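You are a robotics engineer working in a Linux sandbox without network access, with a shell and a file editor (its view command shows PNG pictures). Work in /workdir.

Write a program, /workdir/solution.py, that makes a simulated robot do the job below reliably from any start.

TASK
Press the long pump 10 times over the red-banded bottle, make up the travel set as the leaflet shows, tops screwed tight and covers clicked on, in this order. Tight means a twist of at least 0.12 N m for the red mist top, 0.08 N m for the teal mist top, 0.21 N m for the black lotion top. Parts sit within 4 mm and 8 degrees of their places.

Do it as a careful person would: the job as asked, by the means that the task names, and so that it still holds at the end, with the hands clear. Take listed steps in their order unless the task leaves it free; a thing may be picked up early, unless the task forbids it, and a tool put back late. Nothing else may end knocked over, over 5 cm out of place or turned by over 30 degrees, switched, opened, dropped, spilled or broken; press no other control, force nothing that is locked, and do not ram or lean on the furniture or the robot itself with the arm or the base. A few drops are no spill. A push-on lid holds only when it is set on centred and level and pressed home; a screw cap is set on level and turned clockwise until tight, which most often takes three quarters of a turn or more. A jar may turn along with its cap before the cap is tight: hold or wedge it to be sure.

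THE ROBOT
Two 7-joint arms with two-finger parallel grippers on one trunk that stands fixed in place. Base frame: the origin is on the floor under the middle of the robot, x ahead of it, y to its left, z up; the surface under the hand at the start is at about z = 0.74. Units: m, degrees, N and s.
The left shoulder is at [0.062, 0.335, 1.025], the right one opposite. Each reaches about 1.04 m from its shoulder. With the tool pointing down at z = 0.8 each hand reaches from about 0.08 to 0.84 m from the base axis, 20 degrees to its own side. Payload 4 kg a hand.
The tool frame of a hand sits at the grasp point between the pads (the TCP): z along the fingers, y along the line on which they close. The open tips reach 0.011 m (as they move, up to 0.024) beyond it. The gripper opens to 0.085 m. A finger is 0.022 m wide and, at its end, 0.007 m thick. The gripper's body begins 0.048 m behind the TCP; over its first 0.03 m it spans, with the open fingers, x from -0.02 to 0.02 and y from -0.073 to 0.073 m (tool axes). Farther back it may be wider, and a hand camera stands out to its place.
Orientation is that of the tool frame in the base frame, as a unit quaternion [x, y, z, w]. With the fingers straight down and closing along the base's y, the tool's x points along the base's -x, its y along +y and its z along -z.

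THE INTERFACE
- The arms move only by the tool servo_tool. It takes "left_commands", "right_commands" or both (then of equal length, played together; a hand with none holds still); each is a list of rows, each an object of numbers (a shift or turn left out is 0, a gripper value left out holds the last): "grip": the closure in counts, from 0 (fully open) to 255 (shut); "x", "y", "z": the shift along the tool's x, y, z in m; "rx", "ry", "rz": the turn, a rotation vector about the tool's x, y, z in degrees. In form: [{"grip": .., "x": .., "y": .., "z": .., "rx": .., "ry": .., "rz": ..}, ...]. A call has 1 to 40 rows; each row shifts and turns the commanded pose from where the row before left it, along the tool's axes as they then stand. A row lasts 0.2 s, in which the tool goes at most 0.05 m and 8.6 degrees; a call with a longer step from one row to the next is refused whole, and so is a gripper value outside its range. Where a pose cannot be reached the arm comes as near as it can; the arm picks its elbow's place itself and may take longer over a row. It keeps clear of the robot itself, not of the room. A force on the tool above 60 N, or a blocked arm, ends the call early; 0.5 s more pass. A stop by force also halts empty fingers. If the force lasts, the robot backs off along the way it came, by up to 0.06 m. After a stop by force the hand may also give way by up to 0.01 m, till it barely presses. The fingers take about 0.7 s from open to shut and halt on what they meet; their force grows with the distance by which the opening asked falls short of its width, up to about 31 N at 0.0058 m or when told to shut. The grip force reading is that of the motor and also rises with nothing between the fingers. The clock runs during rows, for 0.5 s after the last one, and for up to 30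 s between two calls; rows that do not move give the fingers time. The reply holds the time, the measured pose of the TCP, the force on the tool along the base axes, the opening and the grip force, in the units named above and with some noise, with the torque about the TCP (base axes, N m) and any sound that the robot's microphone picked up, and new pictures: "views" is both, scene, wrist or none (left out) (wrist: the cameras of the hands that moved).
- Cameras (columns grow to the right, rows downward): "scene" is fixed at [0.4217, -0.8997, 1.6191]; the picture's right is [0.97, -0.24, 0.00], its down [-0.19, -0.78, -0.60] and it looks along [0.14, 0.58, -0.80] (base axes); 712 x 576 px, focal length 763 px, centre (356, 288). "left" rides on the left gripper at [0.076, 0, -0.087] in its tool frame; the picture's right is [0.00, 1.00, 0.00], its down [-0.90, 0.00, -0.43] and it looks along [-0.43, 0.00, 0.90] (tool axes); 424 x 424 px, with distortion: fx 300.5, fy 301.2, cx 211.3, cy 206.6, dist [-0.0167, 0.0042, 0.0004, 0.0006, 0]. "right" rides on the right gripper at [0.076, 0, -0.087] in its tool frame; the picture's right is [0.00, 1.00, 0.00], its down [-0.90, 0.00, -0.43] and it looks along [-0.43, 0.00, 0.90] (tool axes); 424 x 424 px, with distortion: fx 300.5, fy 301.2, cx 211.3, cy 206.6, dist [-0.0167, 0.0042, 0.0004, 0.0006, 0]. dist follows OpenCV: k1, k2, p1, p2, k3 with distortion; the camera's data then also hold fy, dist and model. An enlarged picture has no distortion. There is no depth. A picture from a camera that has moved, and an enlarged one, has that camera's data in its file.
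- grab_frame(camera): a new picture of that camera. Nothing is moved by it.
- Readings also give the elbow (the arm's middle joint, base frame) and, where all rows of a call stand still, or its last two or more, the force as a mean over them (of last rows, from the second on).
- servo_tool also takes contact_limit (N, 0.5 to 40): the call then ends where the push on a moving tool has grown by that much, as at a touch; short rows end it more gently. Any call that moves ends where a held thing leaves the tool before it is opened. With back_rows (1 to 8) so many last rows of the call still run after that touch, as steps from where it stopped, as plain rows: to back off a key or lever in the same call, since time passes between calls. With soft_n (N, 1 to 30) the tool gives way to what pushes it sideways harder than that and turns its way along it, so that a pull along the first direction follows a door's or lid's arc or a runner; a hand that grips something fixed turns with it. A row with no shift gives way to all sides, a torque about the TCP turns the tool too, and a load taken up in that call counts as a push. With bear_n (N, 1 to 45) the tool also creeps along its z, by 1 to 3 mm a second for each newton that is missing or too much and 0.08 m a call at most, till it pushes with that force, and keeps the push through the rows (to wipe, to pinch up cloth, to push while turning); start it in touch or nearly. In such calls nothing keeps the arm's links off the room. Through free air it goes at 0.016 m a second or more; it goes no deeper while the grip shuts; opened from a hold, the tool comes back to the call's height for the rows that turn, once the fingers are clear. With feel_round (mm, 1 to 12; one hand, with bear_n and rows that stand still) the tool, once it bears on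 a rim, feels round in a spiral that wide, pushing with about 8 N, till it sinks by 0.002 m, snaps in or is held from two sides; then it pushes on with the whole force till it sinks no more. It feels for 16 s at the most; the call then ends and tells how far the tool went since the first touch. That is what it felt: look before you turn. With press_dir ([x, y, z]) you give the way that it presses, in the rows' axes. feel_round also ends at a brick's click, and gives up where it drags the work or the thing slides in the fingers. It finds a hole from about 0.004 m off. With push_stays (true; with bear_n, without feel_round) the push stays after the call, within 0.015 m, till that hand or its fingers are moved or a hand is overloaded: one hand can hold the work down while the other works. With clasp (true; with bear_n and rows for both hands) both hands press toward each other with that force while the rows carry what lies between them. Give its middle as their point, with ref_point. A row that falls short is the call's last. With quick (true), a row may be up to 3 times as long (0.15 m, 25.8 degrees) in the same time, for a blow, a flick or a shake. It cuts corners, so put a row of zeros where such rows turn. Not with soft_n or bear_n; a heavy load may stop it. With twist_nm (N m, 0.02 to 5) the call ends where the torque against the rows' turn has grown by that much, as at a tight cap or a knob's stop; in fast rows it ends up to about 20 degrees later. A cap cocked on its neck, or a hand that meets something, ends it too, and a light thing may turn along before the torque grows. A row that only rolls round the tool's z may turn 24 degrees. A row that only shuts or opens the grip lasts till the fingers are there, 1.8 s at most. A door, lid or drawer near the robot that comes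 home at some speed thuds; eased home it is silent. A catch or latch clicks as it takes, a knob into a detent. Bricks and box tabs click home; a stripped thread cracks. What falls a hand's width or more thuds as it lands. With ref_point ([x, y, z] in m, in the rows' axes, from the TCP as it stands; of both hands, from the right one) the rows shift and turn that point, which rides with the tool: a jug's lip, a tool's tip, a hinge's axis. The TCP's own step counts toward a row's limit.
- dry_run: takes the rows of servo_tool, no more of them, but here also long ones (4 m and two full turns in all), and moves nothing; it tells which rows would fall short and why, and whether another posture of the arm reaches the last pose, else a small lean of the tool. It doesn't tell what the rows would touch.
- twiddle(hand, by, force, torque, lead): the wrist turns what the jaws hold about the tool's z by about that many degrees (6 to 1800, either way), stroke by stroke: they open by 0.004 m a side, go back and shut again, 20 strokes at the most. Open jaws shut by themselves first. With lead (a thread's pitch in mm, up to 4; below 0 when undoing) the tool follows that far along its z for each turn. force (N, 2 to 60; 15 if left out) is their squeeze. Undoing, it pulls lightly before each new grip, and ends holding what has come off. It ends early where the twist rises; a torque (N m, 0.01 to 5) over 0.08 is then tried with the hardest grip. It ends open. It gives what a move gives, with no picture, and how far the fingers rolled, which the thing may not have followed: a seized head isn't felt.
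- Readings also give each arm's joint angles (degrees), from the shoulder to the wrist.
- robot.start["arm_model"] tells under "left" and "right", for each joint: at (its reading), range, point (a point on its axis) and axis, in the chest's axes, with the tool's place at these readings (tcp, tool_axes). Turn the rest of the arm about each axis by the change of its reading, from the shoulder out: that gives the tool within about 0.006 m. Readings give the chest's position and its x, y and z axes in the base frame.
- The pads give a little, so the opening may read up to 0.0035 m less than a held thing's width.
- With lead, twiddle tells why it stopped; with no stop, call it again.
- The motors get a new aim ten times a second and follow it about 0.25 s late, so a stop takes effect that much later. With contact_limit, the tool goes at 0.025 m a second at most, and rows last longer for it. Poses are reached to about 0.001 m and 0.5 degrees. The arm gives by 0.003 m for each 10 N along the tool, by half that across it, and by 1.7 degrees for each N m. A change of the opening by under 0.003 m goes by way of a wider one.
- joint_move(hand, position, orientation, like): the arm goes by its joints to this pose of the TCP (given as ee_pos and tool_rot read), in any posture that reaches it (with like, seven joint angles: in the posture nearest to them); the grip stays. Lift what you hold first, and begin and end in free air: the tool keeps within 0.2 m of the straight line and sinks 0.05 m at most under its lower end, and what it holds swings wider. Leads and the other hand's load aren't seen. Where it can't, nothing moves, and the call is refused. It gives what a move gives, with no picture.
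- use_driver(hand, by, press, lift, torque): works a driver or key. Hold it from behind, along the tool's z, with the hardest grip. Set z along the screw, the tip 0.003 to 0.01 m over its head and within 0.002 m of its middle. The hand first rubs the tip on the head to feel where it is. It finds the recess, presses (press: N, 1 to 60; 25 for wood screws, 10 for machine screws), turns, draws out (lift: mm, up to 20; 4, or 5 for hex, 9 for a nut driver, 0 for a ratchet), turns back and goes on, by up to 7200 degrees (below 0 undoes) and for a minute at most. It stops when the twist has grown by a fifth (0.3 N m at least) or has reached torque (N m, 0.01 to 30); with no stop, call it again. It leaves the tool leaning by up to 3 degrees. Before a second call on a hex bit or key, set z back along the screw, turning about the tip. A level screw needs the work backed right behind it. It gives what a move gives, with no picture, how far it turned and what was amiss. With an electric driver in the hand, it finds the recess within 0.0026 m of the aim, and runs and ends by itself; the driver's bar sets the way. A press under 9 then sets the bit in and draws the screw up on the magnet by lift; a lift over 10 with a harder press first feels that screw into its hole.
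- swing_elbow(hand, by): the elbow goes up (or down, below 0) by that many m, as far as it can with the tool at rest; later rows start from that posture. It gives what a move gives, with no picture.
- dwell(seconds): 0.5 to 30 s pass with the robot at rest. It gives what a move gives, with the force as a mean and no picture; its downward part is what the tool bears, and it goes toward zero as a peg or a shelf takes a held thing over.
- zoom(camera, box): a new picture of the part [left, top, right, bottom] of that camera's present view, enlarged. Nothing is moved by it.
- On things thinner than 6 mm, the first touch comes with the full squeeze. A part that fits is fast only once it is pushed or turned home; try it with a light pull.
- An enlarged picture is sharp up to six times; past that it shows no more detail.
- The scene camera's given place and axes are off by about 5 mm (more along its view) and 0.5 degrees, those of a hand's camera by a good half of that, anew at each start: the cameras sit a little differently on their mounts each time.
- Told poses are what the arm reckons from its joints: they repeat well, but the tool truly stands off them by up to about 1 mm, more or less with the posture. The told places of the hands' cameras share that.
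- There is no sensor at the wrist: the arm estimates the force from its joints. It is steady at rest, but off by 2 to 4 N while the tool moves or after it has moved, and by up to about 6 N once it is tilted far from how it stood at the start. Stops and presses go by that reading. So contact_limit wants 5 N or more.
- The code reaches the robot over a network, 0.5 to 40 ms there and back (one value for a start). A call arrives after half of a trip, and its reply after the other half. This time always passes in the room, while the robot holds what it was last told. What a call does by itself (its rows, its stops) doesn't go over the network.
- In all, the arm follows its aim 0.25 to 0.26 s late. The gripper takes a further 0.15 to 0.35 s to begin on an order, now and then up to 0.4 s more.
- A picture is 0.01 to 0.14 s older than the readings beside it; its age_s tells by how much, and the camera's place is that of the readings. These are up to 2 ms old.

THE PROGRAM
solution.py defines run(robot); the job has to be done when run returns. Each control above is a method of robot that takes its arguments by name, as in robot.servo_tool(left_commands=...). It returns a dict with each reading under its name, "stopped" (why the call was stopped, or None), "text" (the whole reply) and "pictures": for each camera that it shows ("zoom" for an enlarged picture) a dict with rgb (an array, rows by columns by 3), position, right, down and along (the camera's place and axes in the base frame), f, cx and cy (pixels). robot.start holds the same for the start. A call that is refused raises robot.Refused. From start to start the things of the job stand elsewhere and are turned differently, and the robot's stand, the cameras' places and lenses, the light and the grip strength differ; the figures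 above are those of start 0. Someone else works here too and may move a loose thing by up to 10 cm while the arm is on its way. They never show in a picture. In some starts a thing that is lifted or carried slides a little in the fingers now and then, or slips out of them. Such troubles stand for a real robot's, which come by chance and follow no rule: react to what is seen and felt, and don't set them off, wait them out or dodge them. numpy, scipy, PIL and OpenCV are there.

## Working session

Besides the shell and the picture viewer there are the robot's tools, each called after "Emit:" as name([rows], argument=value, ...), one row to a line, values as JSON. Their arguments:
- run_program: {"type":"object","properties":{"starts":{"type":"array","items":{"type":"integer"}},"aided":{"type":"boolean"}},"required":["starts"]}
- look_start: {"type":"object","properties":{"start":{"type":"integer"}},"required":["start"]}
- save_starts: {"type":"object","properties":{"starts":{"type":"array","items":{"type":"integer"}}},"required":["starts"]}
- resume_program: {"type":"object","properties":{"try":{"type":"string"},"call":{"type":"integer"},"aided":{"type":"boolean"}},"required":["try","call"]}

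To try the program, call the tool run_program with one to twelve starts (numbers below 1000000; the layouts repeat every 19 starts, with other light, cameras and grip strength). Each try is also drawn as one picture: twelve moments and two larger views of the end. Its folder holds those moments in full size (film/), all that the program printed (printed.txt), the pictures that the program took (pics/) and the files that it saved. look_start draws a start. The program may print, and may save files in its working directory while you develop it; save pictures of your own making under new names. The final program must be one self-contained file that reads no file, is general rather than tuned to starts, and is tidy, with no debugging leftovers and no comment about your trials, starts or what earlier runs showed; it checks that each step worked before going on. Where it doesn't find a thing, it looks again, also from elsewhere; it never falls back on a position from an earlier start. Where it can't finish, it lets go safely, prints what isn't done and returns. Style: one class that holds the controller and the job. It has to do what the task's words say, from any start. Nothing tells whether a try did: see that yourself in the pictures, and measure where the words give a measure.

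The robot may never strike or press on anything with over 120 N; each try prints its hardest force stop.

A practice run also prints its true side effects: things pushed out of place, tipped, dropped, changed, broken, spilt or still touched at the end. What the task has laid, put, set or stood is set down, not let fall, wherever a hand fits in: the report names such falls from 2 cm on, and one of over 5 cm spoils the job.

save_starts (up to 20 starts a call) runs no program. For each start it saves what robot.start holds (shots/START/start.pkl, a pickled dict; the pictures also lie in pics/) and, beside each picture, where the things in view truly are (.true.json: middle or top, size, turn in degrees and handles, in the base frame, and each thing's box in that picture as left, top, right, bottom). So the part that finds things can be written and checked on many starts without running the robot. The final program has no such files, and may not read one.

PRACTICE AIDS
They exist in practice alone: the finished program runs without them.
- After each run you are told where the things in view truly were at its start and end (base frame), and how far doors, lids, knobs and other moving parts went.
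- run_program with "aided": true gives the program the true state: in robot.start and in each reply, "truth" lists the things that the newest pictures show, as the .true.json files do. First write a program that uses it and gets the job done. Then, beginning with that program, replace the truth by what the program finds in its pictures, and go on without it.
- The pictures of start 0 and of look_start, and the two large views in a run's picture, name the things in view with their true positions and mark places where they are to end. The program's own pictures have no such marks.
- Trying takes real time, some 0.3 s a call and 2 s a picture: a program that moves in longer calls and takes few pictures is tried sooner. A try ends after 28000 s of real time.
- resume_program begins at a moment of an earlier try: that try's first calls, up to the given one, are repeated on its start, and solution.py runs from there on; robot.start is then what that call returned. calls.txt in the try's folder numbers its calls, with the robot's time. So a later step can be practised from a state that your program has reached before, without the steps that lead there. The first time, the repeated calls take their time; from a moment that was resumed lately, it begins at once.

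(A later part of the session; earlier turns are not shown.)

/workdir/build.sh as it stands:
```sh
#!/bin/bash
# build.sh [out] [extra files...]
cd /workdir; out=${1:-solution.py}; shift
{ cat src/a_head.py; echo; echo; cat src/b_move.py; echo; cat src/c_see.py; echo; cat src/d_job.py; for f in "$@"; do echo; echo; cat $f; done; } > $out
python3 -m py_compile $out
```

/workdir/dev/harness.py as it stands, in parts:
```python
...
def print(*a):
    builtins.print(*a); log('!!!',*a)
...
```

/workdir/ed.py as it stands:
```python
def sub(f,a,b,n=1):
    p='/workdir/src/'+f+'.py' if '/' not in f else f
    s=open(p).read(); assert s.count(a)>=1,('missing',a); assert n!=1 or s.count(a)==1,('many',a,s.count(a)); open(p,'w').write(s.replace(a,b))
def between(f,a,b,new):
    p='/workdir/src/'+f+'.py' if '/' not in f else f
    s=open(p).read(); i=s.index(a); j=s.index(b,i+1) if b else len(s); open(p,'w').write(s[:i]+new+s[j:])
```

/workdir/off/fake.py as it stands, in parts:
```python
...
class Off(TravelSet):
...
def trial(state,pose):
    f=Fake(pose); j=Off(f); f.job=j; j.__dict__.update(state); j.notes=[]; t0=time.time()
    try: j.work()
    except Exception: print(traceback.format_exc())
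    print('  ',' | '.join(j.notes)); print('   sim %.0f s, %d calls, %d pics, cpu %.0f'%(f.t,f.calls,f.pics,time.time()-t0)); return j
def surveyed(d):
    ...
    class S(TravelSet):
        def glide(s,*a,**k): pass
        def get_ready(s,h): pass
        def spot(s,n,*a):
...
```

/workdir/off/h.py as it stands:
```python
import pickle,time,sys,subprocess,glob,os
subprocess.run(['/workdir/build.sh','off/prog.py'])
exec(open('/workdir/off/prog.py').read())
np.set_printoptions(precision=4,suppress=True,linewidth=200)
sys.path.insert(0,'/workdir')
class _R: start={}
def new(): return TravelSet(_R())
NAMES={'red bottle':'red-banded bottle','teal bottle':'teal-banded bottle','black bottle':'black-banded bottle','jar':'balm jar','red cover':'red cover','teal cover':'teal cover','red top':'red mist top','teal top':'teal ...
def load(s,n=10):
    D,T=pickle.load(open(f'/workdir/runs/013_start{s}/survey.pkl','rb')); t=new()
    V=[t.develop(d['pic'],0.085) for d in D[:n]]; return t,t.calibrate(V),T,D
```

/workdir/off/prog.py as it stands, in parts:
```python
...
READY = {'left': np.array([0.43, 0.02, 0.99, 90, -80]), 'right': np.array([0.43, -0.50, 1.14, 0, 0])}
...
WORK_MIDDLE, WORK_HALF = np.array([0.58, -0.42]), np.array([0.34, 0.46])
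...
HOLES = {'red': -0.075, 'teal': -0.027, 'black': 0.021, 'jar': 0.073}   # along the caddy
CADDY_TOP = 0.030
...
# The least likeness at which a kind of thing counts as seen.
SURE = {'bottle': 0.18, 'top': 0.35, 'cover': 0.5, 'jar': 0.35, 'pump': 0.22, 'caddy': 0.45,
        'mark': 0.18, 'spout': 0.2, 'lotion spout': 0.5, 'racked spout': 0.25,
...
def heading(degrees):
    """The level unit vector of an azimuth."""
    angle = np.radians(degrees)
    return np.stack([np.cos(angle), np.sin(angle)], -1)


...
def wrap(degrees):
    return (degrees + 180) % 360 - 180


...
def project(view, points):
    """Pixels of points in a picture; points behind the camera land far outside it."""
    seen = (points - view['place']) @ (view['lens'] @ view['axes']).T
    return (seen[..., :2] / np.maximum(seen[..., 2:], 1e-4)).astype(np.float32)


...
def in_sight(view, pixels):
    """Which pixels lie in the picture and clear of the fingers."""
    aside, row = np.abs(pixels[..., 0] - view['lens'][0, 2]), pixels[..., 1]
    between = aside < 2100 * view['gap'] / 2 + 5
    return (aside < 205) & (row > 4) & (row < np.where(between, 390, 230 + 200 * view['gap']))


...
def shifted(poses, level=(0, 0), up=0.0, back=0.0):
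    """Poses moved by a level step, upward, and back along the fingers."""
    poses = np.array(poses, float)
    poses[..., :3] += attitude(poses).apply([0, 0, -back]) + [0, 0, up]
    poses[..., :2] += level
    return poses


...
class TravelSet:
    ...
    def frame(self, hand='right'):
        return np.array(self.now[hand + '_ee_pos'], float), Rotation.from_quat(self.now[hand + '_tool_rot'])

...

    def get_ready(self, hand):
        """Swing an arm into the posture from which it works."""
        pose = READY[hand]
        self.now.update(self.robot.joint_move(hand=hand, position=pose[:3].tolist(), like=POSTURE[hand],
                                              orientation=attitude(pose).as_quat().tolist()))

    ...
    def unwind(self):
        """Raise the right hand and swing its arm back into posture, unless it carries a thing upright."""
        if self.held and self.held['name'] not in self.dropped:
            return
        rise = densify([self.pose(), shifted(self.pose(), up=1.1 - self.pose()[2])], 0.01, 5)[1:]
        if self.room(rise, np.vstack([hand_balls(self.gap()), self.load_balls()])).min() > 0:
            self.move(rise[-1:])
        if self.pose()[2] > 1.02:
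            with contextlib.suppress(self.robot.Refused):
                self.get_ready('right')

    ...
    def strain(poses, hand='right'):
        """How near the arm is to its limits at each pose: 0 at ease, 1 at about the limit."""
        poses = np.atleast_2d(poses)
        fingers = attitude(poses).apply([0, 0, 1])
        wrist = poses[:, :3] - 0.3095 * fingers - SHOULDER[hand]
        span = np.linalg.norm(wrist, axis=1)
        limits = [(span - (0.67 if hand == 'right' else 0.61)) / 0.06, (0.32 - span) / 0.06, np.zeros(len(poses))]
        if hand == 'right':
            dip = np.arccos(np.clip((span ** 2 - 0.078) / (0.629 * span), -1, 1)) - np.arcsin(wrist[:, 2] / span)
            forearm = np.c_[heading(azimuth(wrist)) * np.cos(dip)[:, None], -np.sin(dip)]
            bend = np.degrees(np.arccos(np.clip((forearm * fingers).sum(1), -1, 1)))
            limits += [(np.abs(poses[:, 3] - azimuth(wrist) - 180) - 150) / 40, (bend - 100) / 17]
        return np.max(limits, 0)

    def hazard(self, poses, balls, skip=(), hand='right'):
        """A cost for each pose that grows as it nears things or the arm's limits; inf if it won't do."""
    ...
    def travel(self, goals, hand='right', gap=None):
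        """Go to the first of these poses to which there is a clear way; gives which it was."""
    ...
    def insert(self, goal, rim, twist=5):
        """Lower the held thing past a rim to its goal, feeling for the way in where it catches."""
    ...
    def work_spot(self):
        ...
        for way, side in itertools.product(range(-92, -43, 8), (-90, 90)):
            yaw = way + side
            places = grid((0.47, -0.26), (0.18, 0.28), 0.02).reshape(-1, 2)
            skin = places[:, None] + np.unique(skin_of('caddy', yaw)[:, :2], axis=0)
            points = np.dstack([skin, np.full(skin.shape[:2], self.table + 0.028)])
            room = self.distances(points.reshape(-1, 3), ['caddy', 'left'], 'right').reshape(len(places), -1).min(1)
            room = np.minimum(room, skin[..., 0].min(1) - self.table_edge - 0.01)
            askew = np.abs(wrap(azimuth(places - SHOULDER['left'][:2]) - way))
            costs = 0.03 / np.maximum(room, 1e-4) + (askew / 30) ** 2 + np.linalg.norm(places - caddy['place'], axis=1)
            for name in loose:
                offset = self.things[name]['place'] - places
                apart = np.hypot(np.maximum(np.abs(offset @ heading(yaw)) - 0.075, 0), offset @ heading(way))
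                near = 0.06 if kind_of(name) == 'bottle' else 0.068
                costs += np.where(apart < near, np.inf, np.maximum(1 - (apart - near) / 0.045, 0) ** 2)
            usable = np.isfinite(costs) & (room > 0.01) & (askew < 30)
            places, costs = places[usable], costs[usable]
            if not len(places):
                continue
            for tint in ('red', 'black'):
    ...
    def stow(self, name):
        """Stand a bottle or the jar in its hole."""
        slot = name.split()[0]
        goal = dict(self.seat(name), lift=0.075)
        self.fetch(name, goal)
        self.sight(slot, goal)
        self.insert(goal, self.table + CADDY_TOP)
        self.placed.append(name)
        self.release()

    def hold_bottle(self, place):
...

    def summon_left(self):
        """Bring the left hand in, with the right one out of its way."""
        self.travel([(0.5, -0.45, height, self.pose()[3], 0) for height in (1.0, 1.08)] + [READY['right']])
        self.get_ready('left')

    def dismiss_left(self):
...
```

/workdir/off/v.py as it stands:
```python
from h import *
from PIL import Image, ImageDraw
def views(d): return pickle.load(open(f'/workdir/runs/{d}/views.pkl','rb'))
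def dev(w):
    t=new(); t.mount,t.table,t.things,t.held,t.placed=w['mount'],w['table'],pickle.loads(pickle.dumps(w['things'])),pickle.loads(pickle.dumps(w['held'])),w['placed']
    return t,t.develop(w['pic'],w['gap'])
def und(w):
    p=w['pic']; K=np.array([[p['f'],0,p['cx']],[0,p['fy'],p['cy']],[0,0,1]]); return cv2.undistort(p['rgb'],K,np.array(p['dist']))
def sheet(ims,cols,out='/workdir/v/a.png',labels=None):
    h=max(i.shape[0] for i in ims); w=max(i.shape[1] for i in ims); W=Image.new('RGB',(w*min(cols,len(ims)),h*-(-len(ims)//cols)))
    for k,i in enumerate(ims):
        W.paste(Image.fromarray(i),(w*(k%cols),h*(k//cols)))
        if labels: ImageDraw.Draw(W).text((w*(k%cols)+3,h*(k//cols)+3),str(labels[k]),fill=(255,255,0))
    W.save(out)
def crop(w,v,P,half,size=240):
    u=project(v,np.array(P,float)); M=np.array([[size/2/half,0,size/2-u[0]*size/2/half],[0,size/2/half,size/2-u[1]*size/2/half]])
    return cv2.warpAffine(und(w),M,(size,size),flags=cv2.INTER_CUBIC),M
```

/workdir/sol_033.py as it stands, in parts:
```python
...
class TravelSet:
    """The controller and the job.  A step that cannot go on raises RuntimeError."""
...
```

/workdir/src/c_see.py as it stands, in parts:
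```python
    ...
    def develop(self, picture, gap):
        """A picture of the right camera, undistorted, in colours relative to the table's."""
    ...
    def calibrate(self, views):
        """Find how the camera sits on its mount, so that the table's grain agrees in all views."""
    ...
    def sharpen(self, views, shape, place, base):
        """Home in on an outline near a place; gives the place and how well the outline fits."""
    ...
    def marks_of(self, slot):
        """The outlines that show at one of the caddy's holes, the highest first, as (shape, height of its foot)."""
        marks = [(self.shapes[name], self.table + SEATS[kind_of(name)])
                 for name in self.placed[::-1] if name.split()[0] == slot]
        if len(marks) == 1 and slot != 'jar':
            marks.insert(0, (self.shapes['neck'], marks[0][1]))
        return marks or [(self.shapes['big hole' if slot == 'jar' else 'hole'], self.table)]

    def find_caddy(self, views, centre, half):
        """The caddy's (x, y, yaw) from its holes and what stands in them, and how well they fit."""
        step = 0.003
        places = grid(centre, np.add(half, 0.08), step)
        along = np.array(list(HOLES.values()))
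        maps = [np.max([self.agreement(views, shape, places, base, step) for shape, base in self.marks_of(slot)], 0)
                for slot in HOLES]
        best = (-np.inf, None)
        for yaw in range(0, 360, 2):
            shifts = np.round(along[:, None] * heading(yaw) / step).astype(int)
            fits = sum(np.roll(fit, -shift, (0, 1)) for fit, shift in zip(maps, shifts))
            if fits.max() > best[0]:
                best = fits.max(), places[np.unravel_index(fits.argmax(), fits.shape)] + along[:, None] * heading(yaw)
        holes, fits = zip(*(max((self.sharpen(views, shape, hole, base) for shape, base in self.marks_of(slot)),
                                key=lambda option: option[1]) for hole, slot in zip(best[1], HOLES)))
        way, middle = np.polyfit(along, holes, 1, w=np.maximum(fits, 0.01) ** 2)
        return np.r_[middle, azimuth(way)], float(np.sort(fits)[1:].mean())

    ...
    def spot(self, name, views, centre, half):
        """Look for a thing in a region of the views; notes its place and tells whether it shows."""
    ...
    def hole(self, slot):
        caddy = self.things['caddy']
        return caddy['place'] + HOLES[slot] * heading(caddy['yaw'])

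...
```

```bash
cd /workdir; python3 - <<'E'
import json
T=json.load(open(__import__('glob').glob('shots/0/pics/*scene.true.json')[0])) if __import__('glob').glob('shots/0/pics/*scene.true.json') else None
print(type(T), list(T.keys()) if isinstance(T,dict) else len(T))
for t in (T if isinstance(T,list) else T['things']):
    if any(k in t['name'] for k in ('jar','cover','banded','caddy')): print(t)
E
grep -n "slipped" -B6 -A12 runs/024_start20/log.txt | cut -c1-200 | grep -v "dry" | sed -n 1,60p
```

```text
<class 'dict'> ['time_s', 'things']
{'name': 'red-banded bottle', 'centre': [0.561, -0.416, 0.785], 'size': [0.031, 0.031, 0.091], 'yaw': 106.0, 'tilt': 0, 'foot_top_z': [0.74, 0.831], 'box': [358, 340, 383, 393]}
{'name': 'bamboo caddy', 'centre': [0.522, -0.209, 0.755], 'size': [0.215, 0.068, 0.03], 'yaw': -113.0, 'tilt': 0, 'foot_top_z': [0.74, 0.77], 'box': [268, 199, 344, 332]}
{'name': 'teal-banded bottle', 'centre': [0.558, -0.612, 0.785], 'size': [0.031, 0.031, 0.091], 'yaw': -61.0, 'tilt': 0, 'foot_top_z': [0.74, 0.831], 'box': [396, 489, 426, 538]}
{'name': 'black-banded bottle', 'centre': [0.49, -0.431, 0.785], 'size': [0.031, 0.031, 0.091], 'yaw': 143.0, 'tilt': 0, 'foot_top_z': [0.74, 0.831], 'box': [305, 362, 331, 414]}
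{'name': 'balm jar', 'centre': [0.697, -0.321, 0.762], 'size': [0.042, 0.042, 0.043], 'yaw': -174.0, 'tilt': 0, 'foot_top_z': [0.74, 0.783], 'box': [432, 276, 465, 318]}
{'name': 'red cover', 'centre': [0.631, -0.186, 0.754], 'size': [0.019, 0.018, 0.028], 'yaw': -5.0, 'tilt': 0, 'foot_top_z': [0.74, 0.768], 'box': [371, 227, 383, 248]}
{'name': 'teal cover', 'centre': [0.657, -0.123, 0.754], 'size': [0.019, 0.018, 0.028], 'yaw': -5.0, 'tilt': 0, 'foot_top_z': [0.74, 0.768], 'box': [377, 194, 389, 214]}
52-  #39 85.3 r1  [ 0.457  -0.36    0.8109] y300.3 p49.6 F [1.4, -1.3, -1.4] Tz -0.17 g 0.0301 j [29, 45, -4, 129, 84, 53, 7]  
53-  #40 86.1 r1 views=wrist [ 0.457  -0.36    0.8109] y300.3 p49.6 F [1.5, -1.1, -1.3] Tz -0.21 g 0.0301 j [29, 45, -4, 129, 84, 53, 7]  
54-  #41 87.0 r2  [ 0.4561 -0.3585  0.8268] y299.8 p50.0 F [1.2, -2.6, -1.9] Tz -0.04 g 0.0301 j [29, 42, -4, 129, 81, 54, 11]  
55-  #43 89.3 r14  [ 0.5275 -0.488   0.8579] y299.6 p50.2 F [-2.0, -2.7, -1.8] Tz 0.34 g 0.0 j [11, 38, 4, 125, 96, 43, 23] stopped in row 8 (right hand): the held thing left the tool; the commanded p
56-      ~ IN HAND red-banded bottle [102.1   1.7 -49. ] [0.48, -0.401, 0.786] yaw -108.0 tilt 0
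57-   cpu 1.2
58:!!! filling the red bottle: the red bottle slipped out of the fingers
59-== 1 filling the red bottle  call 43 clock 89.3
60-  #45 94.7 r23  [ 0.6294 -0.5664  1.0907] y140.7 p-29.9 F [-1.5, -2.3, -2.4] Tz 0.07 g 0.0848 j [-12, 22, 9, 78, 8, 52, -24]  
61-  #46 95.4 r1 views=wrist [ 0.6294 -0.566   1.0903] y141.0 p-29.9 F [-1.7, -2.3, -1.3] Tz 0.11 g 0.0848 j [-12, 22, 9, 78, 8, 52, -24]  
62-  #48 97.0 r4  [ 0.6339 -0.6115  1.1003] y170.4 p-22.1 F [-1.1, -2.5, 0.9] Tz 0.1 g 0.0848 j [-37, 31, -14, 59, 1, 69, 17]  
63-  #49 97.8 r1 views=wrist [ 0.6341 -0.6113  1.1002] y170.3 p-22.2 F [-0.9, -1.9, 0.4] Tz 0.05 g 0.0848 j [-37, 31, -14, 59, 1, 69, 17]  
64-    spot True fit 0.44 pump err [ 1.2 -0.7] tilt 0 z [0.74, 0.898]/0.7404 yaw -149.0/122 (age 0)
65-    spout (np.float64(121.5), np.float64(0.4888560182961206)) 120.25643716352889
66-  #51 102.7 r19  [ 0.4255 -0.3093  0.8593] y300.1 p50.2 F [0.5, -2.6, -0.6] Tz 0.04 g 0.048 j [26, 40, -23, 127, 72, 68, 13]  
67-  #52 103.4 r1 views=wrist [ 0.4255 -0.3094  0.859 ] y300.2 p50.2 F [-0.9, -2.4, -2.1] Tz 0.16 g 0.048 j [26, 40, -23, 127, 72, 68, 13]  
68-    spot False fit 0.01 red bottle err [-21.1  37.4] tilt 0 z [0.74, 0.831]/0.7404 yaw -108.0/-0 (age 0)
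69-  #54 110.9 r34  [ 0.4033 -0.4042  0.9481] y35.7 p20.0 F [0.0, -1.9, -0.2] Tz 0.04 g 0.0848 j [-12, 7, 18, 124, -29, 45, -95]  
70-  #55 111.7 r1 views=wrist [ 0.4033 -0.4043  0.9478] y35.9 p19.9 F [-0.6, -1.7, -0.2] Tz 0.04 g 0.0848 j [-12, 7, 18, 124, -29, 45, -95]  
--
617-  #519 781.1 r1  [ 0.543  -0.2451  0.7756] y210.2 p-0.0 F [0.0, -1.0, 0.0] Tz 0.1 g 0.0179 j [30, 47, 32, 98, -33, 45, 48]  
618-  #520 781.9 r1 views=wrist [ 0.543  -0.2451  0.7756] y210.2 p-0.0 F [0.2, -1.2, -0.1] Tz 0.11 g 0.0179 j [30, 47, 32, 98, -33, 45, 48]  
619-  #521 782.8 r2  [ 0.5432 -0.2453  0.7946] y210.2 p-0.1 F [-1.9, -0.8, -0.7] Tz 0.11 g 0.0179 j [30, 45, 32, 97, -31, 47, 47]  
620-  #523 784.9 r10  [ 0.5548 -0.3478  0.8818] y209.5 p-0.1 F [-2.3, -2.5, 2.0] Tz 0.04 g 0.0 j [21, 38, 37, 92, -26, 59, 54] stopped in row 7 (right hand): the held thing left the tool; the commande
621-      ~ IN HAND red cover [ 27.8 -65.3 107.2] [0.547, -0.277, 0.754] yaw -6.0 tilt 0
622-   cpu 0.7
623:!!! the red cover: the red cover slipped out of the fingers
624-== 12 the red cover  call 523 clock 784.9
625-  #525 786.5 r3  [ 0.542  -0.2418  0.8489] y210.3 p0.1 F [0.7, -2.2, -0.3] Tz 0.06 g 0.0368 j [32, 40, 36, 95, -28, 54, 44]  
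626-  #526 787.3 r1 views=wrist [ 0.5414 -0.2424  0.8487] y210.3 p0.1 F [-1.9, -0.8, -1.0] Tz 0.09 g 0.0368 j [32, 40, 36, 95, -28, 54, 44]  
627-    spot False fit 0.00 red cover err [-3.9 31.8] tilt 0 z [0.74, 0.768]/0.7404 yaw -6.0/0 (age 0)
628-  #528 792.2 r21  [ 0.4994 -0.2982  0.9468] y50.4 p20.2 F [-1.1, -2.1, -1.2] Tz -0.01 g 0.0848 j [44, 34, 78, 112, -58, 70, -73]  
629-  #529 792.9 r1 views=wrist [ 0.4995 -0.2983  0.9465] y50.6 p20.1 F [-1.1, -2.1, -0.9] Tz -0.03 g 0.0848 j [44, 34, 78, 112, -58, 70, -73]  
630-  #531 795.0 r7  [ 0.5504 -0.2837  0.9565] y100.8 p9.6 F [0.2, -0.2, 0.4] Tz 0.19 g 0.0848 j [34, 41, 63, 85, -44, 83, -47]  
631-  #532 795.7 r1 views=wrist [ 0.5503 -0.2835  0.9567] y100.6 p9.7 F [0.7, -0.2, 0.2] Tz 0.2 g 0.0848 j [34, 41, 63, 85, -44, 83, -47]  
632-  #534 798.4 r10  [ 0.52   -0.2415  0.9589] y170.4 p-10.0 F [-0.3, -1.5, -1.1] Tz 0.07 g 0.0848 j [52, 27, 55, 101, -24, 55, 2]  
633-  #535 799.1 r1 views=wrist [ 0.5201 -0.2416  0.9589] y170.4 p-10.0 F [-1.1, -1.3, 0.3] Tz 0.07 g 0.0848 j [52, 27, 55, 101, -24, 55, 2]  
634-    spot True fit 0.82 red cover err [-0.5 -1.2] tilt 0 z [0.74, 0.768]/0.7404 yaw -6.0/0 (age 0)
635-   cpu 1.0
```

```bash
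cd /workdir; export PYTHONPATH=$PYTHONPATH:off OMP_NUM_THREADS=1; python3 - <<'E'
from v import *
for d in sorted(glob.glob('runs/02[147]_*')):
    try: V=views(d[5:])
    except Exception: continue
    last={}
    for w in V:
        for n,k in NAMES.items():
            t=w['truth'].get(k)
            if w['held'] and w['held']['name']==n: last.pop(n,None); continue
            if not t: continue
            if n in last and n not in w['placed'] and np.linalg.norm(np.subtract(t['centre'],last[n]['centre'])[:2])>0.012:
                print(d[5:],w['title'],'|',n,(np.subtract(t['centre'],last[n]['centre'])*1000).round(),'dyaw',wrap(t['yaw']-last[n]['yaw']), 'believed dist',round(1000*np.linalg.norm(w['things'][n]['place']-t['centre'][:2])) if n in w['things'] else None) if n not in w['things'] or np.linalg.norm(w['things'][n]['place']-t['centre'][:2])>0.012 else None
            last[n]=t
E
grep -h "lower left" runs/02[47]_*/log.txt | awk '{print $3, $4, $5}' | sort -n | awk '{print}' | (head -12; echo ...; tail -5)
```

```text
021_start11 placing the caddy | caddy [72. 16.  0.] dyaw 1.0 believed dist 74
-0.0031 black top
-0.0028 black top
-0.0013 red cover
-0.0011 red bottle
-0.0011 red cover
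-0.0011 teal cover
-0.0010 black top
-0.0010 red bottle
-0.0010 teal cover
-0.0010 teal top
-0.0009 red top
-0.0008 teal cover
...
```

```bash
cd /workdir; export PYTHONPATH=$PYTHONPATH:off OMP_NUM_THREADS=1; python3 - <<'E'
from ed import *
sub('c_see','''        best = (-np.inf, None)
        for yaw in range(0, 360, 2):
            shifts = np.round(along[:, None] * heading(yaw) / step).astype(int)
            fits = sum(np.roll(fit, -shift, (0, 1)) for fit, shift in zip(maps, shifts))
''','''        inside = (np.abs(places - centre) <= np.add(half, step)).all(2)
        # Its holes are nearly evenly spaced, so once it is known it is not taken to have turned end for end.
        yaws = self.things['caddy']['yaw'] + np.arange(-60, 61, 2) if 'caddy' in self.things else range(0, 360, 2)
        best = (-np.inf, None)
        for yaw in yaws:
            shifts = np.round(along[:, None] * heading(yaw) / step).astype(int)
            fits = np.where(inside, sum(np.roll(fit, -shift, (0, 1)) for fit, shift in zip(maps, shifts)), -9)
''')
E
cat > off/q.py <<'E'
from v import *
import json
def pic(d,n):
    p=json.load(open(f'/workdir/runs/{d}/pics/{n:03d}_right.json')); p['rgb']=np.array(Image.open(f'/workdir/runs/{d}/pics/{n:03d}_right.png').convert('RGB')); return p
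def numbers(d): return sorted(int(f.split('/')[-1].split('_')[0]) for f in glob.glob(f'/workdir/runs/{d}/pics/*_right.png'))[1:]
if __name__=='__main__':
    d='033_start71'; t=new(); V=t.calibrate([t.develop(pic(d,n),0.085) for n in numbers(d)[:11]])
    print(t.spot('caddy',V,WORK_MIDDLE,WORK_HALF),t.things)
    c=t.things['caddy']
    for n in (115,118):
        v=t.develop(pic(d,n),0.084); print(n,t.find_caddy([v],c['place'],0.008),t.find_caddy([v],c['place'],0.14))
        print([round(max(t.sharpen([v],s,t.hole(k),b)[1] for s,b in t.marks_of(k)),2) for k in HOLES])
E
python3 off/q.py
```

```text
True {'caddy': {'place': array([ 0.5605, -0.41  ]), 'base': np.float64(0.7410538908037231), 'yaw': np.float64(99.11484985622994)}}
115 (array([ 0.5604, -0.4089, 98.8052]), 0.9393047839805958) (array([ 0.5604, -0.4089, 98.8052]), 0.9393047839805958)
[0.95, 0.94, 0.45, 0.93]
118 (array([ 0.561 , -0.4094, 99.174 ]), 0.8775791783618742) (array([ 0.561 , -0.4094, 99.174 ]), 0.8775791783618742)
[0.97, 0.82, 0.79, 0.84]
```

```bash
cd /workdir; export PYTHONPATH=$PYTHONPATH:off OMP_NUM_THREADS=1; cat > off/q2.py <<'E'
from q import *
import importlib.util
sp=importlib.util.spec_from_file_location('old','/workdir/sol_033.py'); old=importlib.util.module_from_spec(sp); sp.loader.exec_module(old)
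class R: start={}
d='033_start71'; t=old.TravelSet(R()); V=t.calibrate([t.develop(pic(d,n),0.085) for n in numbers(d)[:11]])
print(t.spot('caddy',V,WORK_MIDDLE,WORK_HALF),t.things); c=t.things['caddy']
v=t.develop(pic(d,115),0.084); r,f=t.find_caddy([v],c['place'],0.008); print(r,f); c.update(place=r[:2],yaw=r[2])
print([round(max(t.sharpen([v],s,t.hole(k),b)[1] for s,b in t.marks_of(k)),2) for k in HOLES])
E
python3 off/q2.py
```

```text
True {'caddy': {'place': array([ 0.5605, -0.41  ]), 'base': np.float64(0.7410538908037231), 'yaw': np.float64(99.11484985622994)}}
[  0.5686  -0.4623 -80.7859] 0.7803393608660825
[0.45, 0.94, 0.95, -0.07]
```

```bash
cd /workdir; export PYTHONPATH=$PYTHONPATH:off OMP_NUM_THREADS=1; cat > off/q2.py <<'E'
from v import *
import itertools
R=[]
for d in sorted(glob.glob('runs/02[47]_*')):
    V=views(d[5:]); groups=[]
    for i,w in enumerate(V):
        T=w['truth'].get('bamboo caddy')
        if w['title']=='placing the caddy' and T and not w['held']: groups.append(('one',[w],T))
    for title in ('turning the lotion spout','checking the set'):
        W=[w for w in V if w['title']==title][:3]
        if len(W)==3 and W[0]['truth'].get('bamboo caddy'): groups.append((title[:5],W,W[0]['truth']['bamboo caddy']))
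    T=[w['truth']['bamboo caddy'] for w in V[:11] if 'bamboo caddy' in w['truth']][0]
    groups.append(('survey',[dict(w,mount=V[12]['mount'],table=V[12]['table']) for w in V[:11]],T))
    for kind,W,T in groups:
        t=dev(W[0])[0]; vs=[dev(w)[1] for w in W]; out=[]
        for shift,turn in ((0,0),(0.048,0),(-0.048,0),(-0.054,180),(-0.006,180)):
            t.things['caddy']={'place':np.array(T['centre'][:2])+shift*heading(T['yaw']),'yaw':T['yaw']+turn}
            out.append([max(t.sharpen(vs,s,t.hole(k),b)[1] for s,b in t.marks_of(k)) for k in HOLES])
        R.append((d,kind,np.array(out)))
pickle.dump(R,open('off/caddyfits.pkl','wb'))
for kind in ('one','turni','check','survey'):
    A=np.sort(np.array([r[2] for r in R if r[1]==kind]),2); print(kind,len(A))
    for name,f in (('top3',A[...,1:].mean(2)),('third',A[...,1]),('worst',A[...,0]),('low2',A[...,:2].mean(2))):
        print('  ',name,'true',np.sort(f[:,0])[:6].round(2),'false max',f[:,1:].max(0).round(2))
E
time python3 off/q2.py
```

```text
one 46
   top3 true [0.75 0.8  0.8  0.82 0.83 0.84] false max [0.73 0.75 0.95 0.73]
   third true [0.63 0.66 0.66 0.66 0.7  0.72] false max [0.32 0.56 0.93 0.36]
   worst true [-0.08 -0.04  0.14  0.14  0.18  0.21] false max [0.07 0.07 0.1  0.12]
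   low2 true [0.33 0.38 0.45 0.47 0.48 0.5 ] false max [0.14 0.29 0.46 0.19]
turni 19
   top3 true [0.74 0.74 0.76 0.77 0.78 0.78] false max [0.01 0.04 0.32 0.03]
   third true [0.52 0.54 0.57 0.58 0.6  0.6 ] false max [0.   0.01 0.   0.  ]
   worst true [0.45 0.49 0.51 0.52 0.52 0.54] false max [ 0. -0.  0. -0.]
   low2 true [0.5  0.52 0.53 0.56 0.56 0.57] false max [ 0. -0.  0. -0.]
check 19
   top3 true [0.61 0.64 0.64 0.65 0.66 0.66] false max [0.09 0.05 0.28 0.12]
   third true [0.53 0.55 0.55 0.55 0.56 0.57] false max [0.01 0.03 0.   0.01]
   worst true [0.46 0.48 0.49 0.5  0.5  0.5 ] false max [ 0.    0.02 -0.    0.  ]
   low2 true [0.5  0.52 0.52 0.54 0.55 0.55] false max [ 0.01  0.02 -0.    0.01]
survey 22
   top3 true [0.86 0.88 0.89 0.9  0.9  0.91] false max [0.8  0.74 0.95 0.8 ]
   third true [0.84 0.84 0.85 0.86 0.87 0.87] false max [0.48 0.35 0.95 0.48]
   worst true [0.81 0.83 0.84 0.84 0.85 0.86] false max [0.21 0.15 0.12 0.26]
   low2 true [0.83 0.84 0.84 0.85 0.86 0.86] false max [0.25 0.22 0.51 0.37]
real	0m26.914s
user	0m26.614s
sys	0m0.663s
```

```bash
cd /workdir; export PYTHONPATH=$PYTHONPATH:off OMP_NUM_THREADS=1; python3 - <<'E'
import pickle,numpy as np
R=pickle.load(open('off/caddyfits.pkl','rb'))
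print(np.sort([r[2][0].min() for r in R if r[1]=='one']).round(2))
from ed import *
sub('c_see',"float(np.sort(fits)[1:].mean())","min(fits)")
sub('c_see',"from its holes and what stands in them, and how well they fit.","from its holes and what stands in them, and how well the worst one fits.")
sub('a_head',"'caddy': 0.45,","'caddy': 0.3,")
# the left hand waits clear of the caddy
sub('b_move','''    def get_ready(self, hand):
        """Swing an arm into the posture from which it works."""
        pose = READY[hand]
''','''    def get_ready(self, hand, aside=0.0):
        """Swing an arm into the posture from which it works."""
        pose = shifted(READY[hand], (0, aside))
''')
sub('d_job','''        """Bring the left hand in, with the right one out of its way."""''','''        """Bring the left hand in to wait well short of the caddy, with the right one out of its way."""''')
sub('d_job','''        self.get_ready('left')
''','''        self.get_ready('left', max(self.things['caddy']['place'][1] + 0.24 - READY['left'][1], 0))
''')
sub('d_job','''            costs = 0.03 / np.maximum(room, 1e-4) + (askew / 30) ** 2 + np.linalg.norm(places - caddy['place'], axis=1)
''','''            costs = 0.03 / np.maximum(room, 1e-4) + (askew / 30) ** 2 + np.linalg.norm(places - caddy['place'], axis=1)
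            costs += 5 * np.maximum(places[:, 1] + 0.2, 0)
''')
sub('d_job','''        self.insert(goal, self.table + CADDY_TOP)
''','''        self.insert(goal, self.table + CADDY_TOP)
        if self.things[name]['base'] < goal['base'] - 0.004:
            raise RuntimeError(f'the {name} did not come down on the floor of its hole')
''')
E
grep -n "READY\['left'\]" src/*.py
cat > off/q2.py <<'E'
from fake import *
for d in sys.argv[1:]:
    f=f'/workdir/off/sv_{d}.pkl'
    if not os.path.exists(f): pickle.dump(surveyed('/workdir/runs/'+d),open(f,'wb'))
    import dbg
    trial(*pickle.load(open(f,'rb')))
E
python3 off/q2.py 027_start53 024_start15 024_start14
```

```text
[-0.08 -0.04  0.14  0.14  0.18  0.21  0.26  0.31  0.32  0.4   0.47  0.47
  0.51  0.52  0.55  0.58  0.59  0.6   0.6   0.6   0.6   0.61  0.62  0.62
  0.64  0.65  0.66  0.66  0.66  0.66  0.67  0.68  0.7   0.7   0.72  0.73
  0.74  0.76  0.76  0.78  0.81  0.81  0.81  0.82  0.86  0.91]
src/d_job.py:371:                for poses in (hold, shifted(hold, back=0.06), 0.6 * shifted(hold, back=0.06) + 0.4 * READY['left']):
src/d_job.py:578:        self.get_ready('left', max(self.things['caddy']['place'][1] + 0.24 - READY['left'][1], 0))
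src/d_job.py:582:        self.travel([shifted(READY['left'], (0, far), far / 3) for far in (0.18, 0.1, 0)], 'left')
src/d_job.py:599:        if self.frame('left')[0][1] < READY['left'][1]:
/workdir/runs/027_start53 pump 3.6 red bottle 2.0 teal bottle 2.6 black bottle 1.8 jar 1.0 red cover 2.5 teal cover 2.9 red top 1.8 teal top 2.0 black top 2.3 caddy 2.1 True
    no route: taking the left hand away FROM room 13.5 pose 0 [  0.356  -0.218   0.806 136.    -80.   ] ball [-0.05   0.    -0.105  0.022] vs clutter/table strain 0.00 
        TO room 40.0 pose 0 [  0.43   0.2    1.05  90.   -80.  ] ball [ 0.    0.   -0.31  0.06] vs clutter/table strain 0.00
    no route: taking the left hand away FROM room 13.5 pose 0 [  0.356  -0.218   0.806 136.    -80.   ] ball [-0.05   0.    -0.105  0.022] vs clutter/table strain 0.00 
        TO room 40.0 pose 0 [  0.43    0.12    1.023  90.    -80.   ] ball [ 0.    0.   -0.31  0.06] vs clutter/table strain 0.00
The travel set is made up.
   rb y310 p50>310 | spot [ 0.39 -0.28] 46 way -44 | cc y192 p-10>46 | rb y300 p50>280 | tb y50 p0>50 | bb y230 p0>230 | rt y290 p10 | tt y250 p10 | bt y197 p0 | rc y210 p0>210 | tc y220 p0>220 | jj y170 p10>220
   sim 572 s, 344 calls, 48 pics, cpu 11
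/workdir/runs/024_start15 pump 0.9 red bottle 1.7 teal bottle 1.6 black bottle 1.9 jar 2.3 red cover 2.6 teal cover 3.6 red top 2.1 teal top 2.2 black top 3.2 caddy 2.3 True
The travel set is made up.
   rb y310 p50>310 | spot [ 0.43 -0.06] 14 way -76 | cc y12 p-0>194 | rb y310 p50>310 | tb y190 p-0>190 | bb y190 p0>190 | rt y290 p0 | tt y220 p10 | bt y198 p-10 | rc y220 p-0>220 | tc y350 p0>350 | jj y190 p10>190
   sim 563 s, 336 calls, 48 pics, cpu 11
/workdir/runs/024_start14 pump 2.7 red bottle 2.0 teal bottle 1.3 black bottle 1.9 jar 2.1 red cover 1.3 teal cover 1.4 red top 1.5 teal top 1.7 black top 1.8 caddy 2.6 True
    tight: filling the red bottle 98 room 4.1 pose 97 [  0.658  -0.628   0.828 300.     40.   ] ball [-0.05   0.    -0.105  0.022] vs pump strain 0.13
    tight: the red bottle 142 room 4.1 pose 0 [  0.658  -0.628   0.828 300.     40.   ] ball [-0.05   0.    -0.105  0.022] vs pump strain 0.10
The travel set is made up.
   rb y300 p40>300 | spot [ 0.39 -0.24] 22 way -68 | cc y279 p0>202 | rb y300 p40>290 | tb y200 p0>200 | bb y260 p0>200 | rt y270 p10 | tt y230 p10 | bt y180 p-0 | rc y190 p-0>190 | tc y200 p0>200 | jj y200 p10>200
   sim 565 s, 344 calls, 48 pics, cpu 9
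```

```bash
cd /workdir; export PYTHONPATH=$PYTHONPATH:off OMP_NUM_THREADS=1; python3 - <<'E'
from ed import *
sub('b_move','''(bend - 100) / 17]
''','''(bend - 100) / 17]
        else:
            limits.append((0.11 - wrist[:, 0]) / 0.03)
''')
sub('d_job','''        self.travel([shifted(READY['left'], (0, far), far / 3) for far in (0.18, 0.1, 0)], 'left')
''','''        self.travel([shifted(self.left_post(), (0, far), far / 3) for far in (0.18, 0.1, 0)], 'left')
''')
sub('d_job','''    def summon_left(self):
        """Bring the left hand in to wait well short of the caddy, with the right one out of its way."""
''','''    def left_post(self):
        """Where the left hand waits, well short of the caddy."""
        return shifted(READY['left'], (0, max(self.things['caddy']['place'][1] + 0.24 - READY['left'][1], 0)))

    def summon_left(self):
        """Bring the left hand in, with the right one out of its way."""
''')
sub('d_job',"""        self.get_ready('left', max(self.things['caddy']['place'][1] + 0.24 - READY['left'][1], 0))
""","""        self.get_ready('left', self.left_post())
""")
sub('b_move','''    def get_ready(self, hand, aside=0.0):
        """Swing an arm into the posture from which it works."""
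        pose = shifted(READY[hand], (0, aside))
''','''    def get_ready(self, hand, pose):
        """Swing an arm to a pose, in the posture from which it works."""
''')
sub('b_move',"self.get_ready('right')","self.get_ready('right', READY['right'])")
sub('d_job',"self.get_ready('right')","self.get_ready('right', READY['right'])")
sub('d_job',"""        if self.frame('left')[0][1] < READY['left'][1]:
""","""        if self.way is not None and self.frame('left')[0][1] < self.left_post()[1] - 0.02:
""")
E
sed -i 's/def get_ready(s,h): pass/def get_ready(s,*a): pass/' off/fake.py
python3 off/q2.py 027_start53 024_start15 024_start14 024_start13 024_start12 027_start50 027_start51 2>&1 | cut -c1-200
```

```text
The travel set is made up.
   rb y310 p50>310 | spot [ 0.43 -0.06] 14 way -76 | cc y12 p0>194 | rb y310 p50>310 | tb y190 p-0>190 | bb y190 p0>190 | rt y280 p0 | tt y230 p10 | bt y197 p-10 | rc y220 p-0>220 | tc y350 p0>350 | j
   sim 564 s, 336 calls, 48 pics, cpu 9
The travel set is made up.
   rb y310 p50>310 | spot [ 0.43 -0.06] 14 way -76 | cc y12 p-0>194 | rb y310 p50>310 | tb y190 p-0>190 | bb y190 p0>190 | rt y290 p0 | tt y220 p10 | bt y198 p-10 | rc y220 p-0>220 | tc y350 p0>350 | 
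   sim 564 s, 336 calls, 48 pics, cpu 9
    tight: filling the red bottle 98 room 4.1 pose 97 [  0.658  -0.628   0.828 300.     40.   ] ball [-0.05   0.    -0.105  0.022] vs pump strain 0.13
    tight: the red bottle 142 room 4.1 pose 0 [  0.658  -0.628   0.828 300.     40.   ] ball [-0.05   0.    -0.105  0.022] vs pump strain 0.10
The travel set is made up.
   rb y300 p40>300 | spot [ 0.39 -0.24] 22 way -68 | cc y279 p0>202 | rb y300 p40>290 | tb y200 p0>200 | bb y260 p0>200 | rt y270 p10 | tt y230 p10 | bt y180 p-0 | rc y190 p-0>190 | tc y200 p0>200 | j
   sim 565 s, 344 calls, 48 pics, cpu 10
/workdir/runs/024_start13 pump 0.6 red bottle 0.1 teal bottle 0.3 black bottle 0.4 jar 0.4 red cover 0.5 teal cover 1.1 red top 0.4 teal top 0.4 black top 0.5 caddy 1.3 True
The travel set is made up.
   rb y310 p50>320 | spot [ 0.39 -0.44] 22 way -68 | cc y132 p0>202 | rb y-10 p50>50 | tb y190 p0>200 | bb y200 p0>200 | rt y280 p0 | tt y230 p10 | bt y191 p0 | rc y50 p-0>50 | tc y210 p-0>210 | jj y2
   sim 563 s, 336 calls, 48 pics, cpu 10
/workdir/runs/024_start12 pump 0.8 red bottle 1.0 teal bottle 0.7 black bottle 0.9 jar 0.6 red cover 1.2 teal cover 1.6 red top 0.5 teal top 1.3 black top 1.3 caddy 0.4 True
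    tight: filling the red bottle 103 room 4.1 pose 102 [  0.673  -0.526   0.827 300.     40.   ] ball [-0.05   0.    -0.105  0.022] vs pump strain 0.00
    tight: the red bottle 54 room 4.1 pose 0 [  0.673  -0.526   0.827 300.     40.   ] ball [-0.05   0.    -0.105  0.022] vs pump strain 0.00
The travel set is made up.
   rb y300 p40>300 | spot [ 0.41 -0.52] 22 way -68 | cc y3 p-10>202 | rb y300 p40>220 | tb y240 p10>200 | bb y20 p0>20 | rt y260 p-10 | tt y220 p10 | bt y175 p-0 | rc y50 p-0>50 | tc y200 p0>200 | jj 
   sim 585 s, 344 calls, 48 pics, cpu 10
/workdir/runs/027_start50 pump 0.9 red bottle 0.8 teal bottle 0.9 black bottle 1.0 jar 1.3 red cover 1.4 teal cover 2.6 red top 1.1 teal top 0.7 black top 0.9 caddy 1.3 True
    tight: filling the red bottle 103 room 4.1 pose 102 [  0.672  -0.526   0.827 300.     40.   ] ball [-0.05   0.    -0.105  0.022] vs pump strain 0.00
    tight: the red bottle 54 room 4.1 pose 0 [  0.672  -0.526   0.827 300.     40.   ] ball [-0.05   0.    -0.105  0.022] vs pump strain 0.00
The travel set is made up.
   rb y300 p40>300 | spot [ 0.41 -0.52] 22 way -68 | cc y3 p-10>202 | rb y300 p40>220 | tb y240 p10>200 | bb y20 p0>20 | rt y260 p-10 | tt y220 p10 | bt y175 p0 | rc y50 p-0>50 | tc y200 p0>200 | jj y
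   sim 584 s, 344 calls, 48 pics, cpu 10
/workdir/runs/027_start51 pump 1.0 red bottle 0.6 teal bottle 1.1 black bottle 0.6 jar 0.7 red cover 0.2 teal cover 1.5 red top 1.4 teal top 0.8 black top 0.7 caddy 1.6 True
The travel set is made up.
   rb y310 p50>320 | spot [ 0.39 -0.44] 22 way -68 | cc y132 p0>202 | rb y-10 p50>50 | tb y190 p0>200 | bb y200 p0>200 | rt y280 p0 | tt y230 p10 | bt y191 p0 | rc y210 p0>210 | tc y210 p0>210 | jj y2
   sim 559 s, 336 calls, 48 pics, cpu 9
```

```bash
cd /workdir; export PYTHONPATH=$PYTHONPATH:off OMP_NUM_THREADS=1; cat > off/q2.py <<'E'
from v import *
ims=[];L=[]
for d in sorted(glob.glob('runs/028_*')):
    V=views(d[5:])
    for n in ('teal bottle','black bottle','jar'):
        k=0
        for i,w in enumerate(V):
            T=w['truth'].get(NAMES[n])
            if T and T['tilt']>45 and n in w['title'] and not w['held'] and k<4:
                t,v=dev(w); u=project(v,np.array(T['centre']))
                if in_sight(v,u):
                    ims.append(crop(w,v,T['centre'],70,280)[0]); L.append(f"{d[9:]} {i} {n} {T['tilt']} {T['yaw']}"); k+=1
                    if k==1: print(T)
sheet(ims,6,labels=L)
E
python3 off/q2.py
```

```text
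{'name': 'balm jar', 'centre': [0.478, -0.389, 0.762], 'size': [0.042, 0.042, 0.043], 'yaw': 153.0, 'tilt': 180, 'foot_top_z': [0.74, 0.783]}
{'name': 'black-banded bottle', 'centre': [0.462, -0.328, 0.756], 'size': [0.031, 0.031, 0.091], 'yaw': -176.0, 'tilt': 90, 'foot_top_z': [0.736, 0.775]}
{'name': 'black-banded bottle', 'centre': [0.502, -0.641, 0.756], 'size': [0.031, 0.031, 0.091], 'yaw': -145.0, 'tilt': 90, 'foot_top_z': [0.734, 0.777]}
{'name': 'teal-banded bottle', 'centre': [0.368, -0.396, 0.756], 'size': [0.031, 0.031, 0.091], 'yaw': -14.0, 'tilt': 90, 'foot_top_z': [0.736, 0.775]}
{'name': 'teal-banded bottle', 'centre': [0.372, -0.31, 0.756], 'size': [0.031, 0.031, 0.091], 'yaw': 163.0, 'tilt': 90, 'foot_top_z': [0.737, 0.774]}
```

View /workdir/v/a.png

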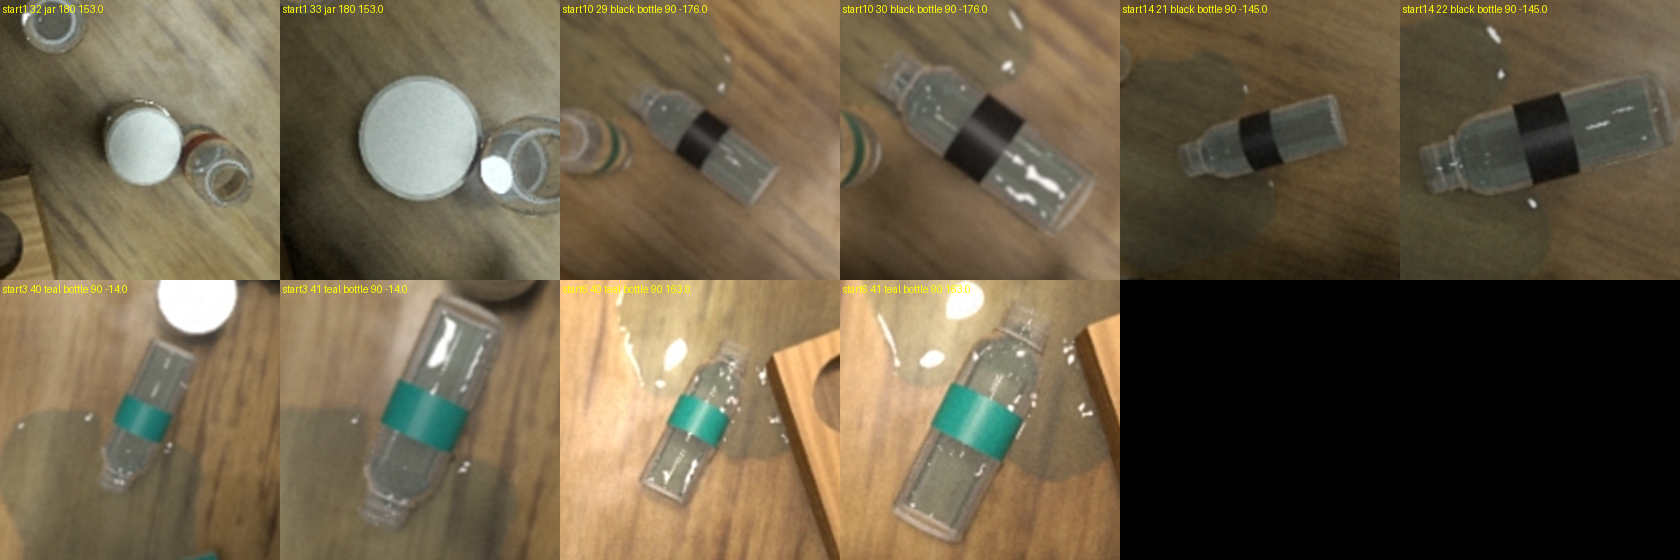

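```bash
cd /workdir; export PYTHONPATH=$PYTHONPATH:off OMP_NUM_THREADS=1; cat > off/q2.py <<'E'
from v import *
ims=[];L=[]
for d in sorted(glob.glob('runs/029_*')+glob.glob('runs/030_*')):
    V=views(d[5:])
    for n in ('teal cover','red cover'):
        k={90:0,180:0}
        for i,w in enumerate(V):
            T=w['truth'].get(NAMES[n])
            if T and T['tilt']>45 and n in w['title'] and not w['held']:
                c=90 if T['tilt']<135 else 180
                t,v=dev(w); u=project(v,np.array(T['centre']))
                if in_sight(v,u) and np.linalg.norm(v['place']-T['centre'])<0.3 and k[c]<(4 if c==90 else 2):
                    ims.append(crop(w,v,T['centre'],32,190)[0]); L.append(f"{d[5:]} {i} {T['tilt']}"); k[c]+=1
print(len(ims)); sheet(ims[:45],9,labels=L)
E
python3 off/q2.py; grep -n "lying {tint} cover" -A3 src_030/a_head.py; grep -h "recover.*cover:" runs/029_*/printed.txt runs/030_*/printed.txt | sed 's/red\|teal//g' | sort | uniq -c
```

```text
17
123:        shapes[f'lying {tint} cover'] = (flanks(tint, 0.009, 0.003, 0.025, 5) + arc(tint, 0.009, 0, -80, 80, 4, (0, 1))
124-                                         + arc(tint, 0.009, 0.028, -80, 80, 4, (0, -1)))
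125-    return {name: np.array(rows, float) for name, rows in shapes.items()}
126-
     17 recover  cover: the  cover does not show from nearby
     13 recover  cover: the  cover is not to be found
     30 recover  cover: the right hand has no clear way
```

View /workdir/v/a.png

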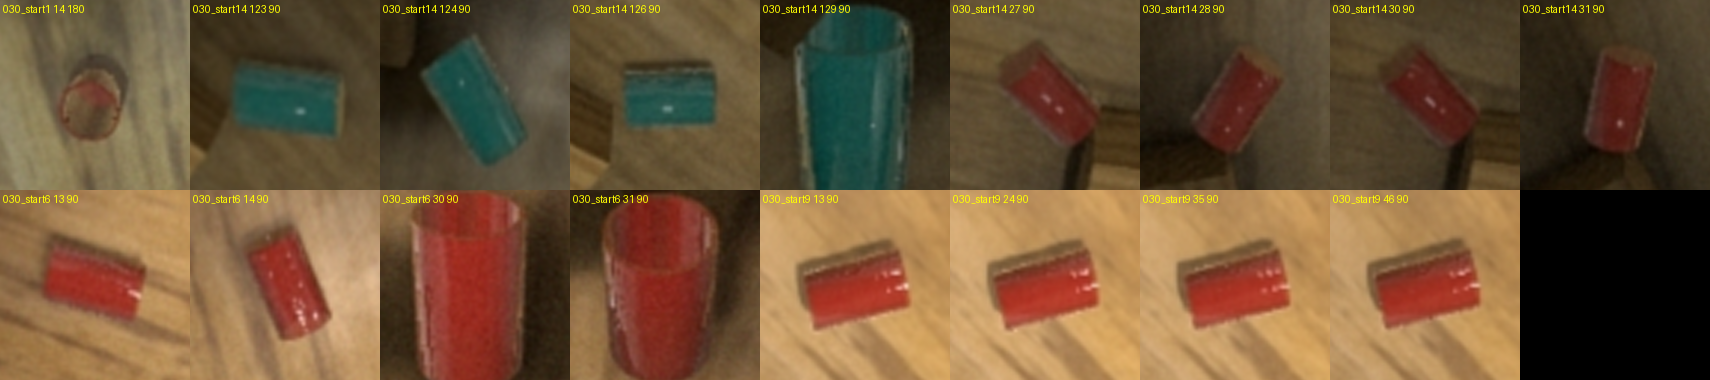

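```bash
cd /workdir; export PYTHONPATH=$PYTHONPATH:off OMP_NUM_THREADS=1; ./build.sh solution.py; awk 'length>120' solution.py | wc -l; python3 off/dbg.py 0 4 | cut -c1-200; cp solution.py sol_034.py; cp -r src src_034
```

```text
0
0
The travel set is made up.
   rb y270 p50>300 | spot [ 0.47 -0.3 ] 30 way -60 | cc y67 p-0>210 | rb y300 p50>290 | tb y30 p0>30 | bb y210 p0>210 | rt y240 p-10 | tt y230 p-10 | bt y175 p-10 | rc y210 p-0>210 | tc y200 p0>200 | 
   sim 567 s, 344 calls, 48 pics, cpu 9
4
    tight: the jar 96 room 4.0 pose 87 [ 0.529 -0.428  0.915 40.    20.   ] ball [-0.006  0.     0.059  0.   ] vs black top strain 0.00
The travel set is made up.
   rb y280 p50>290 | spot [ 0.59 -0.38] -142 way -52 | cc y219 p-0>218 | rb y290 p50>290 | tb y220 p-0>220 | bb y210 p-20>210 | rt y250 p-20 | tt y220 p-10 | bt y184 p-10 | rc y210 p0>210 | tc y140 p0
   sim 563 s, 346 calls, 49 pics, cpu 10
```

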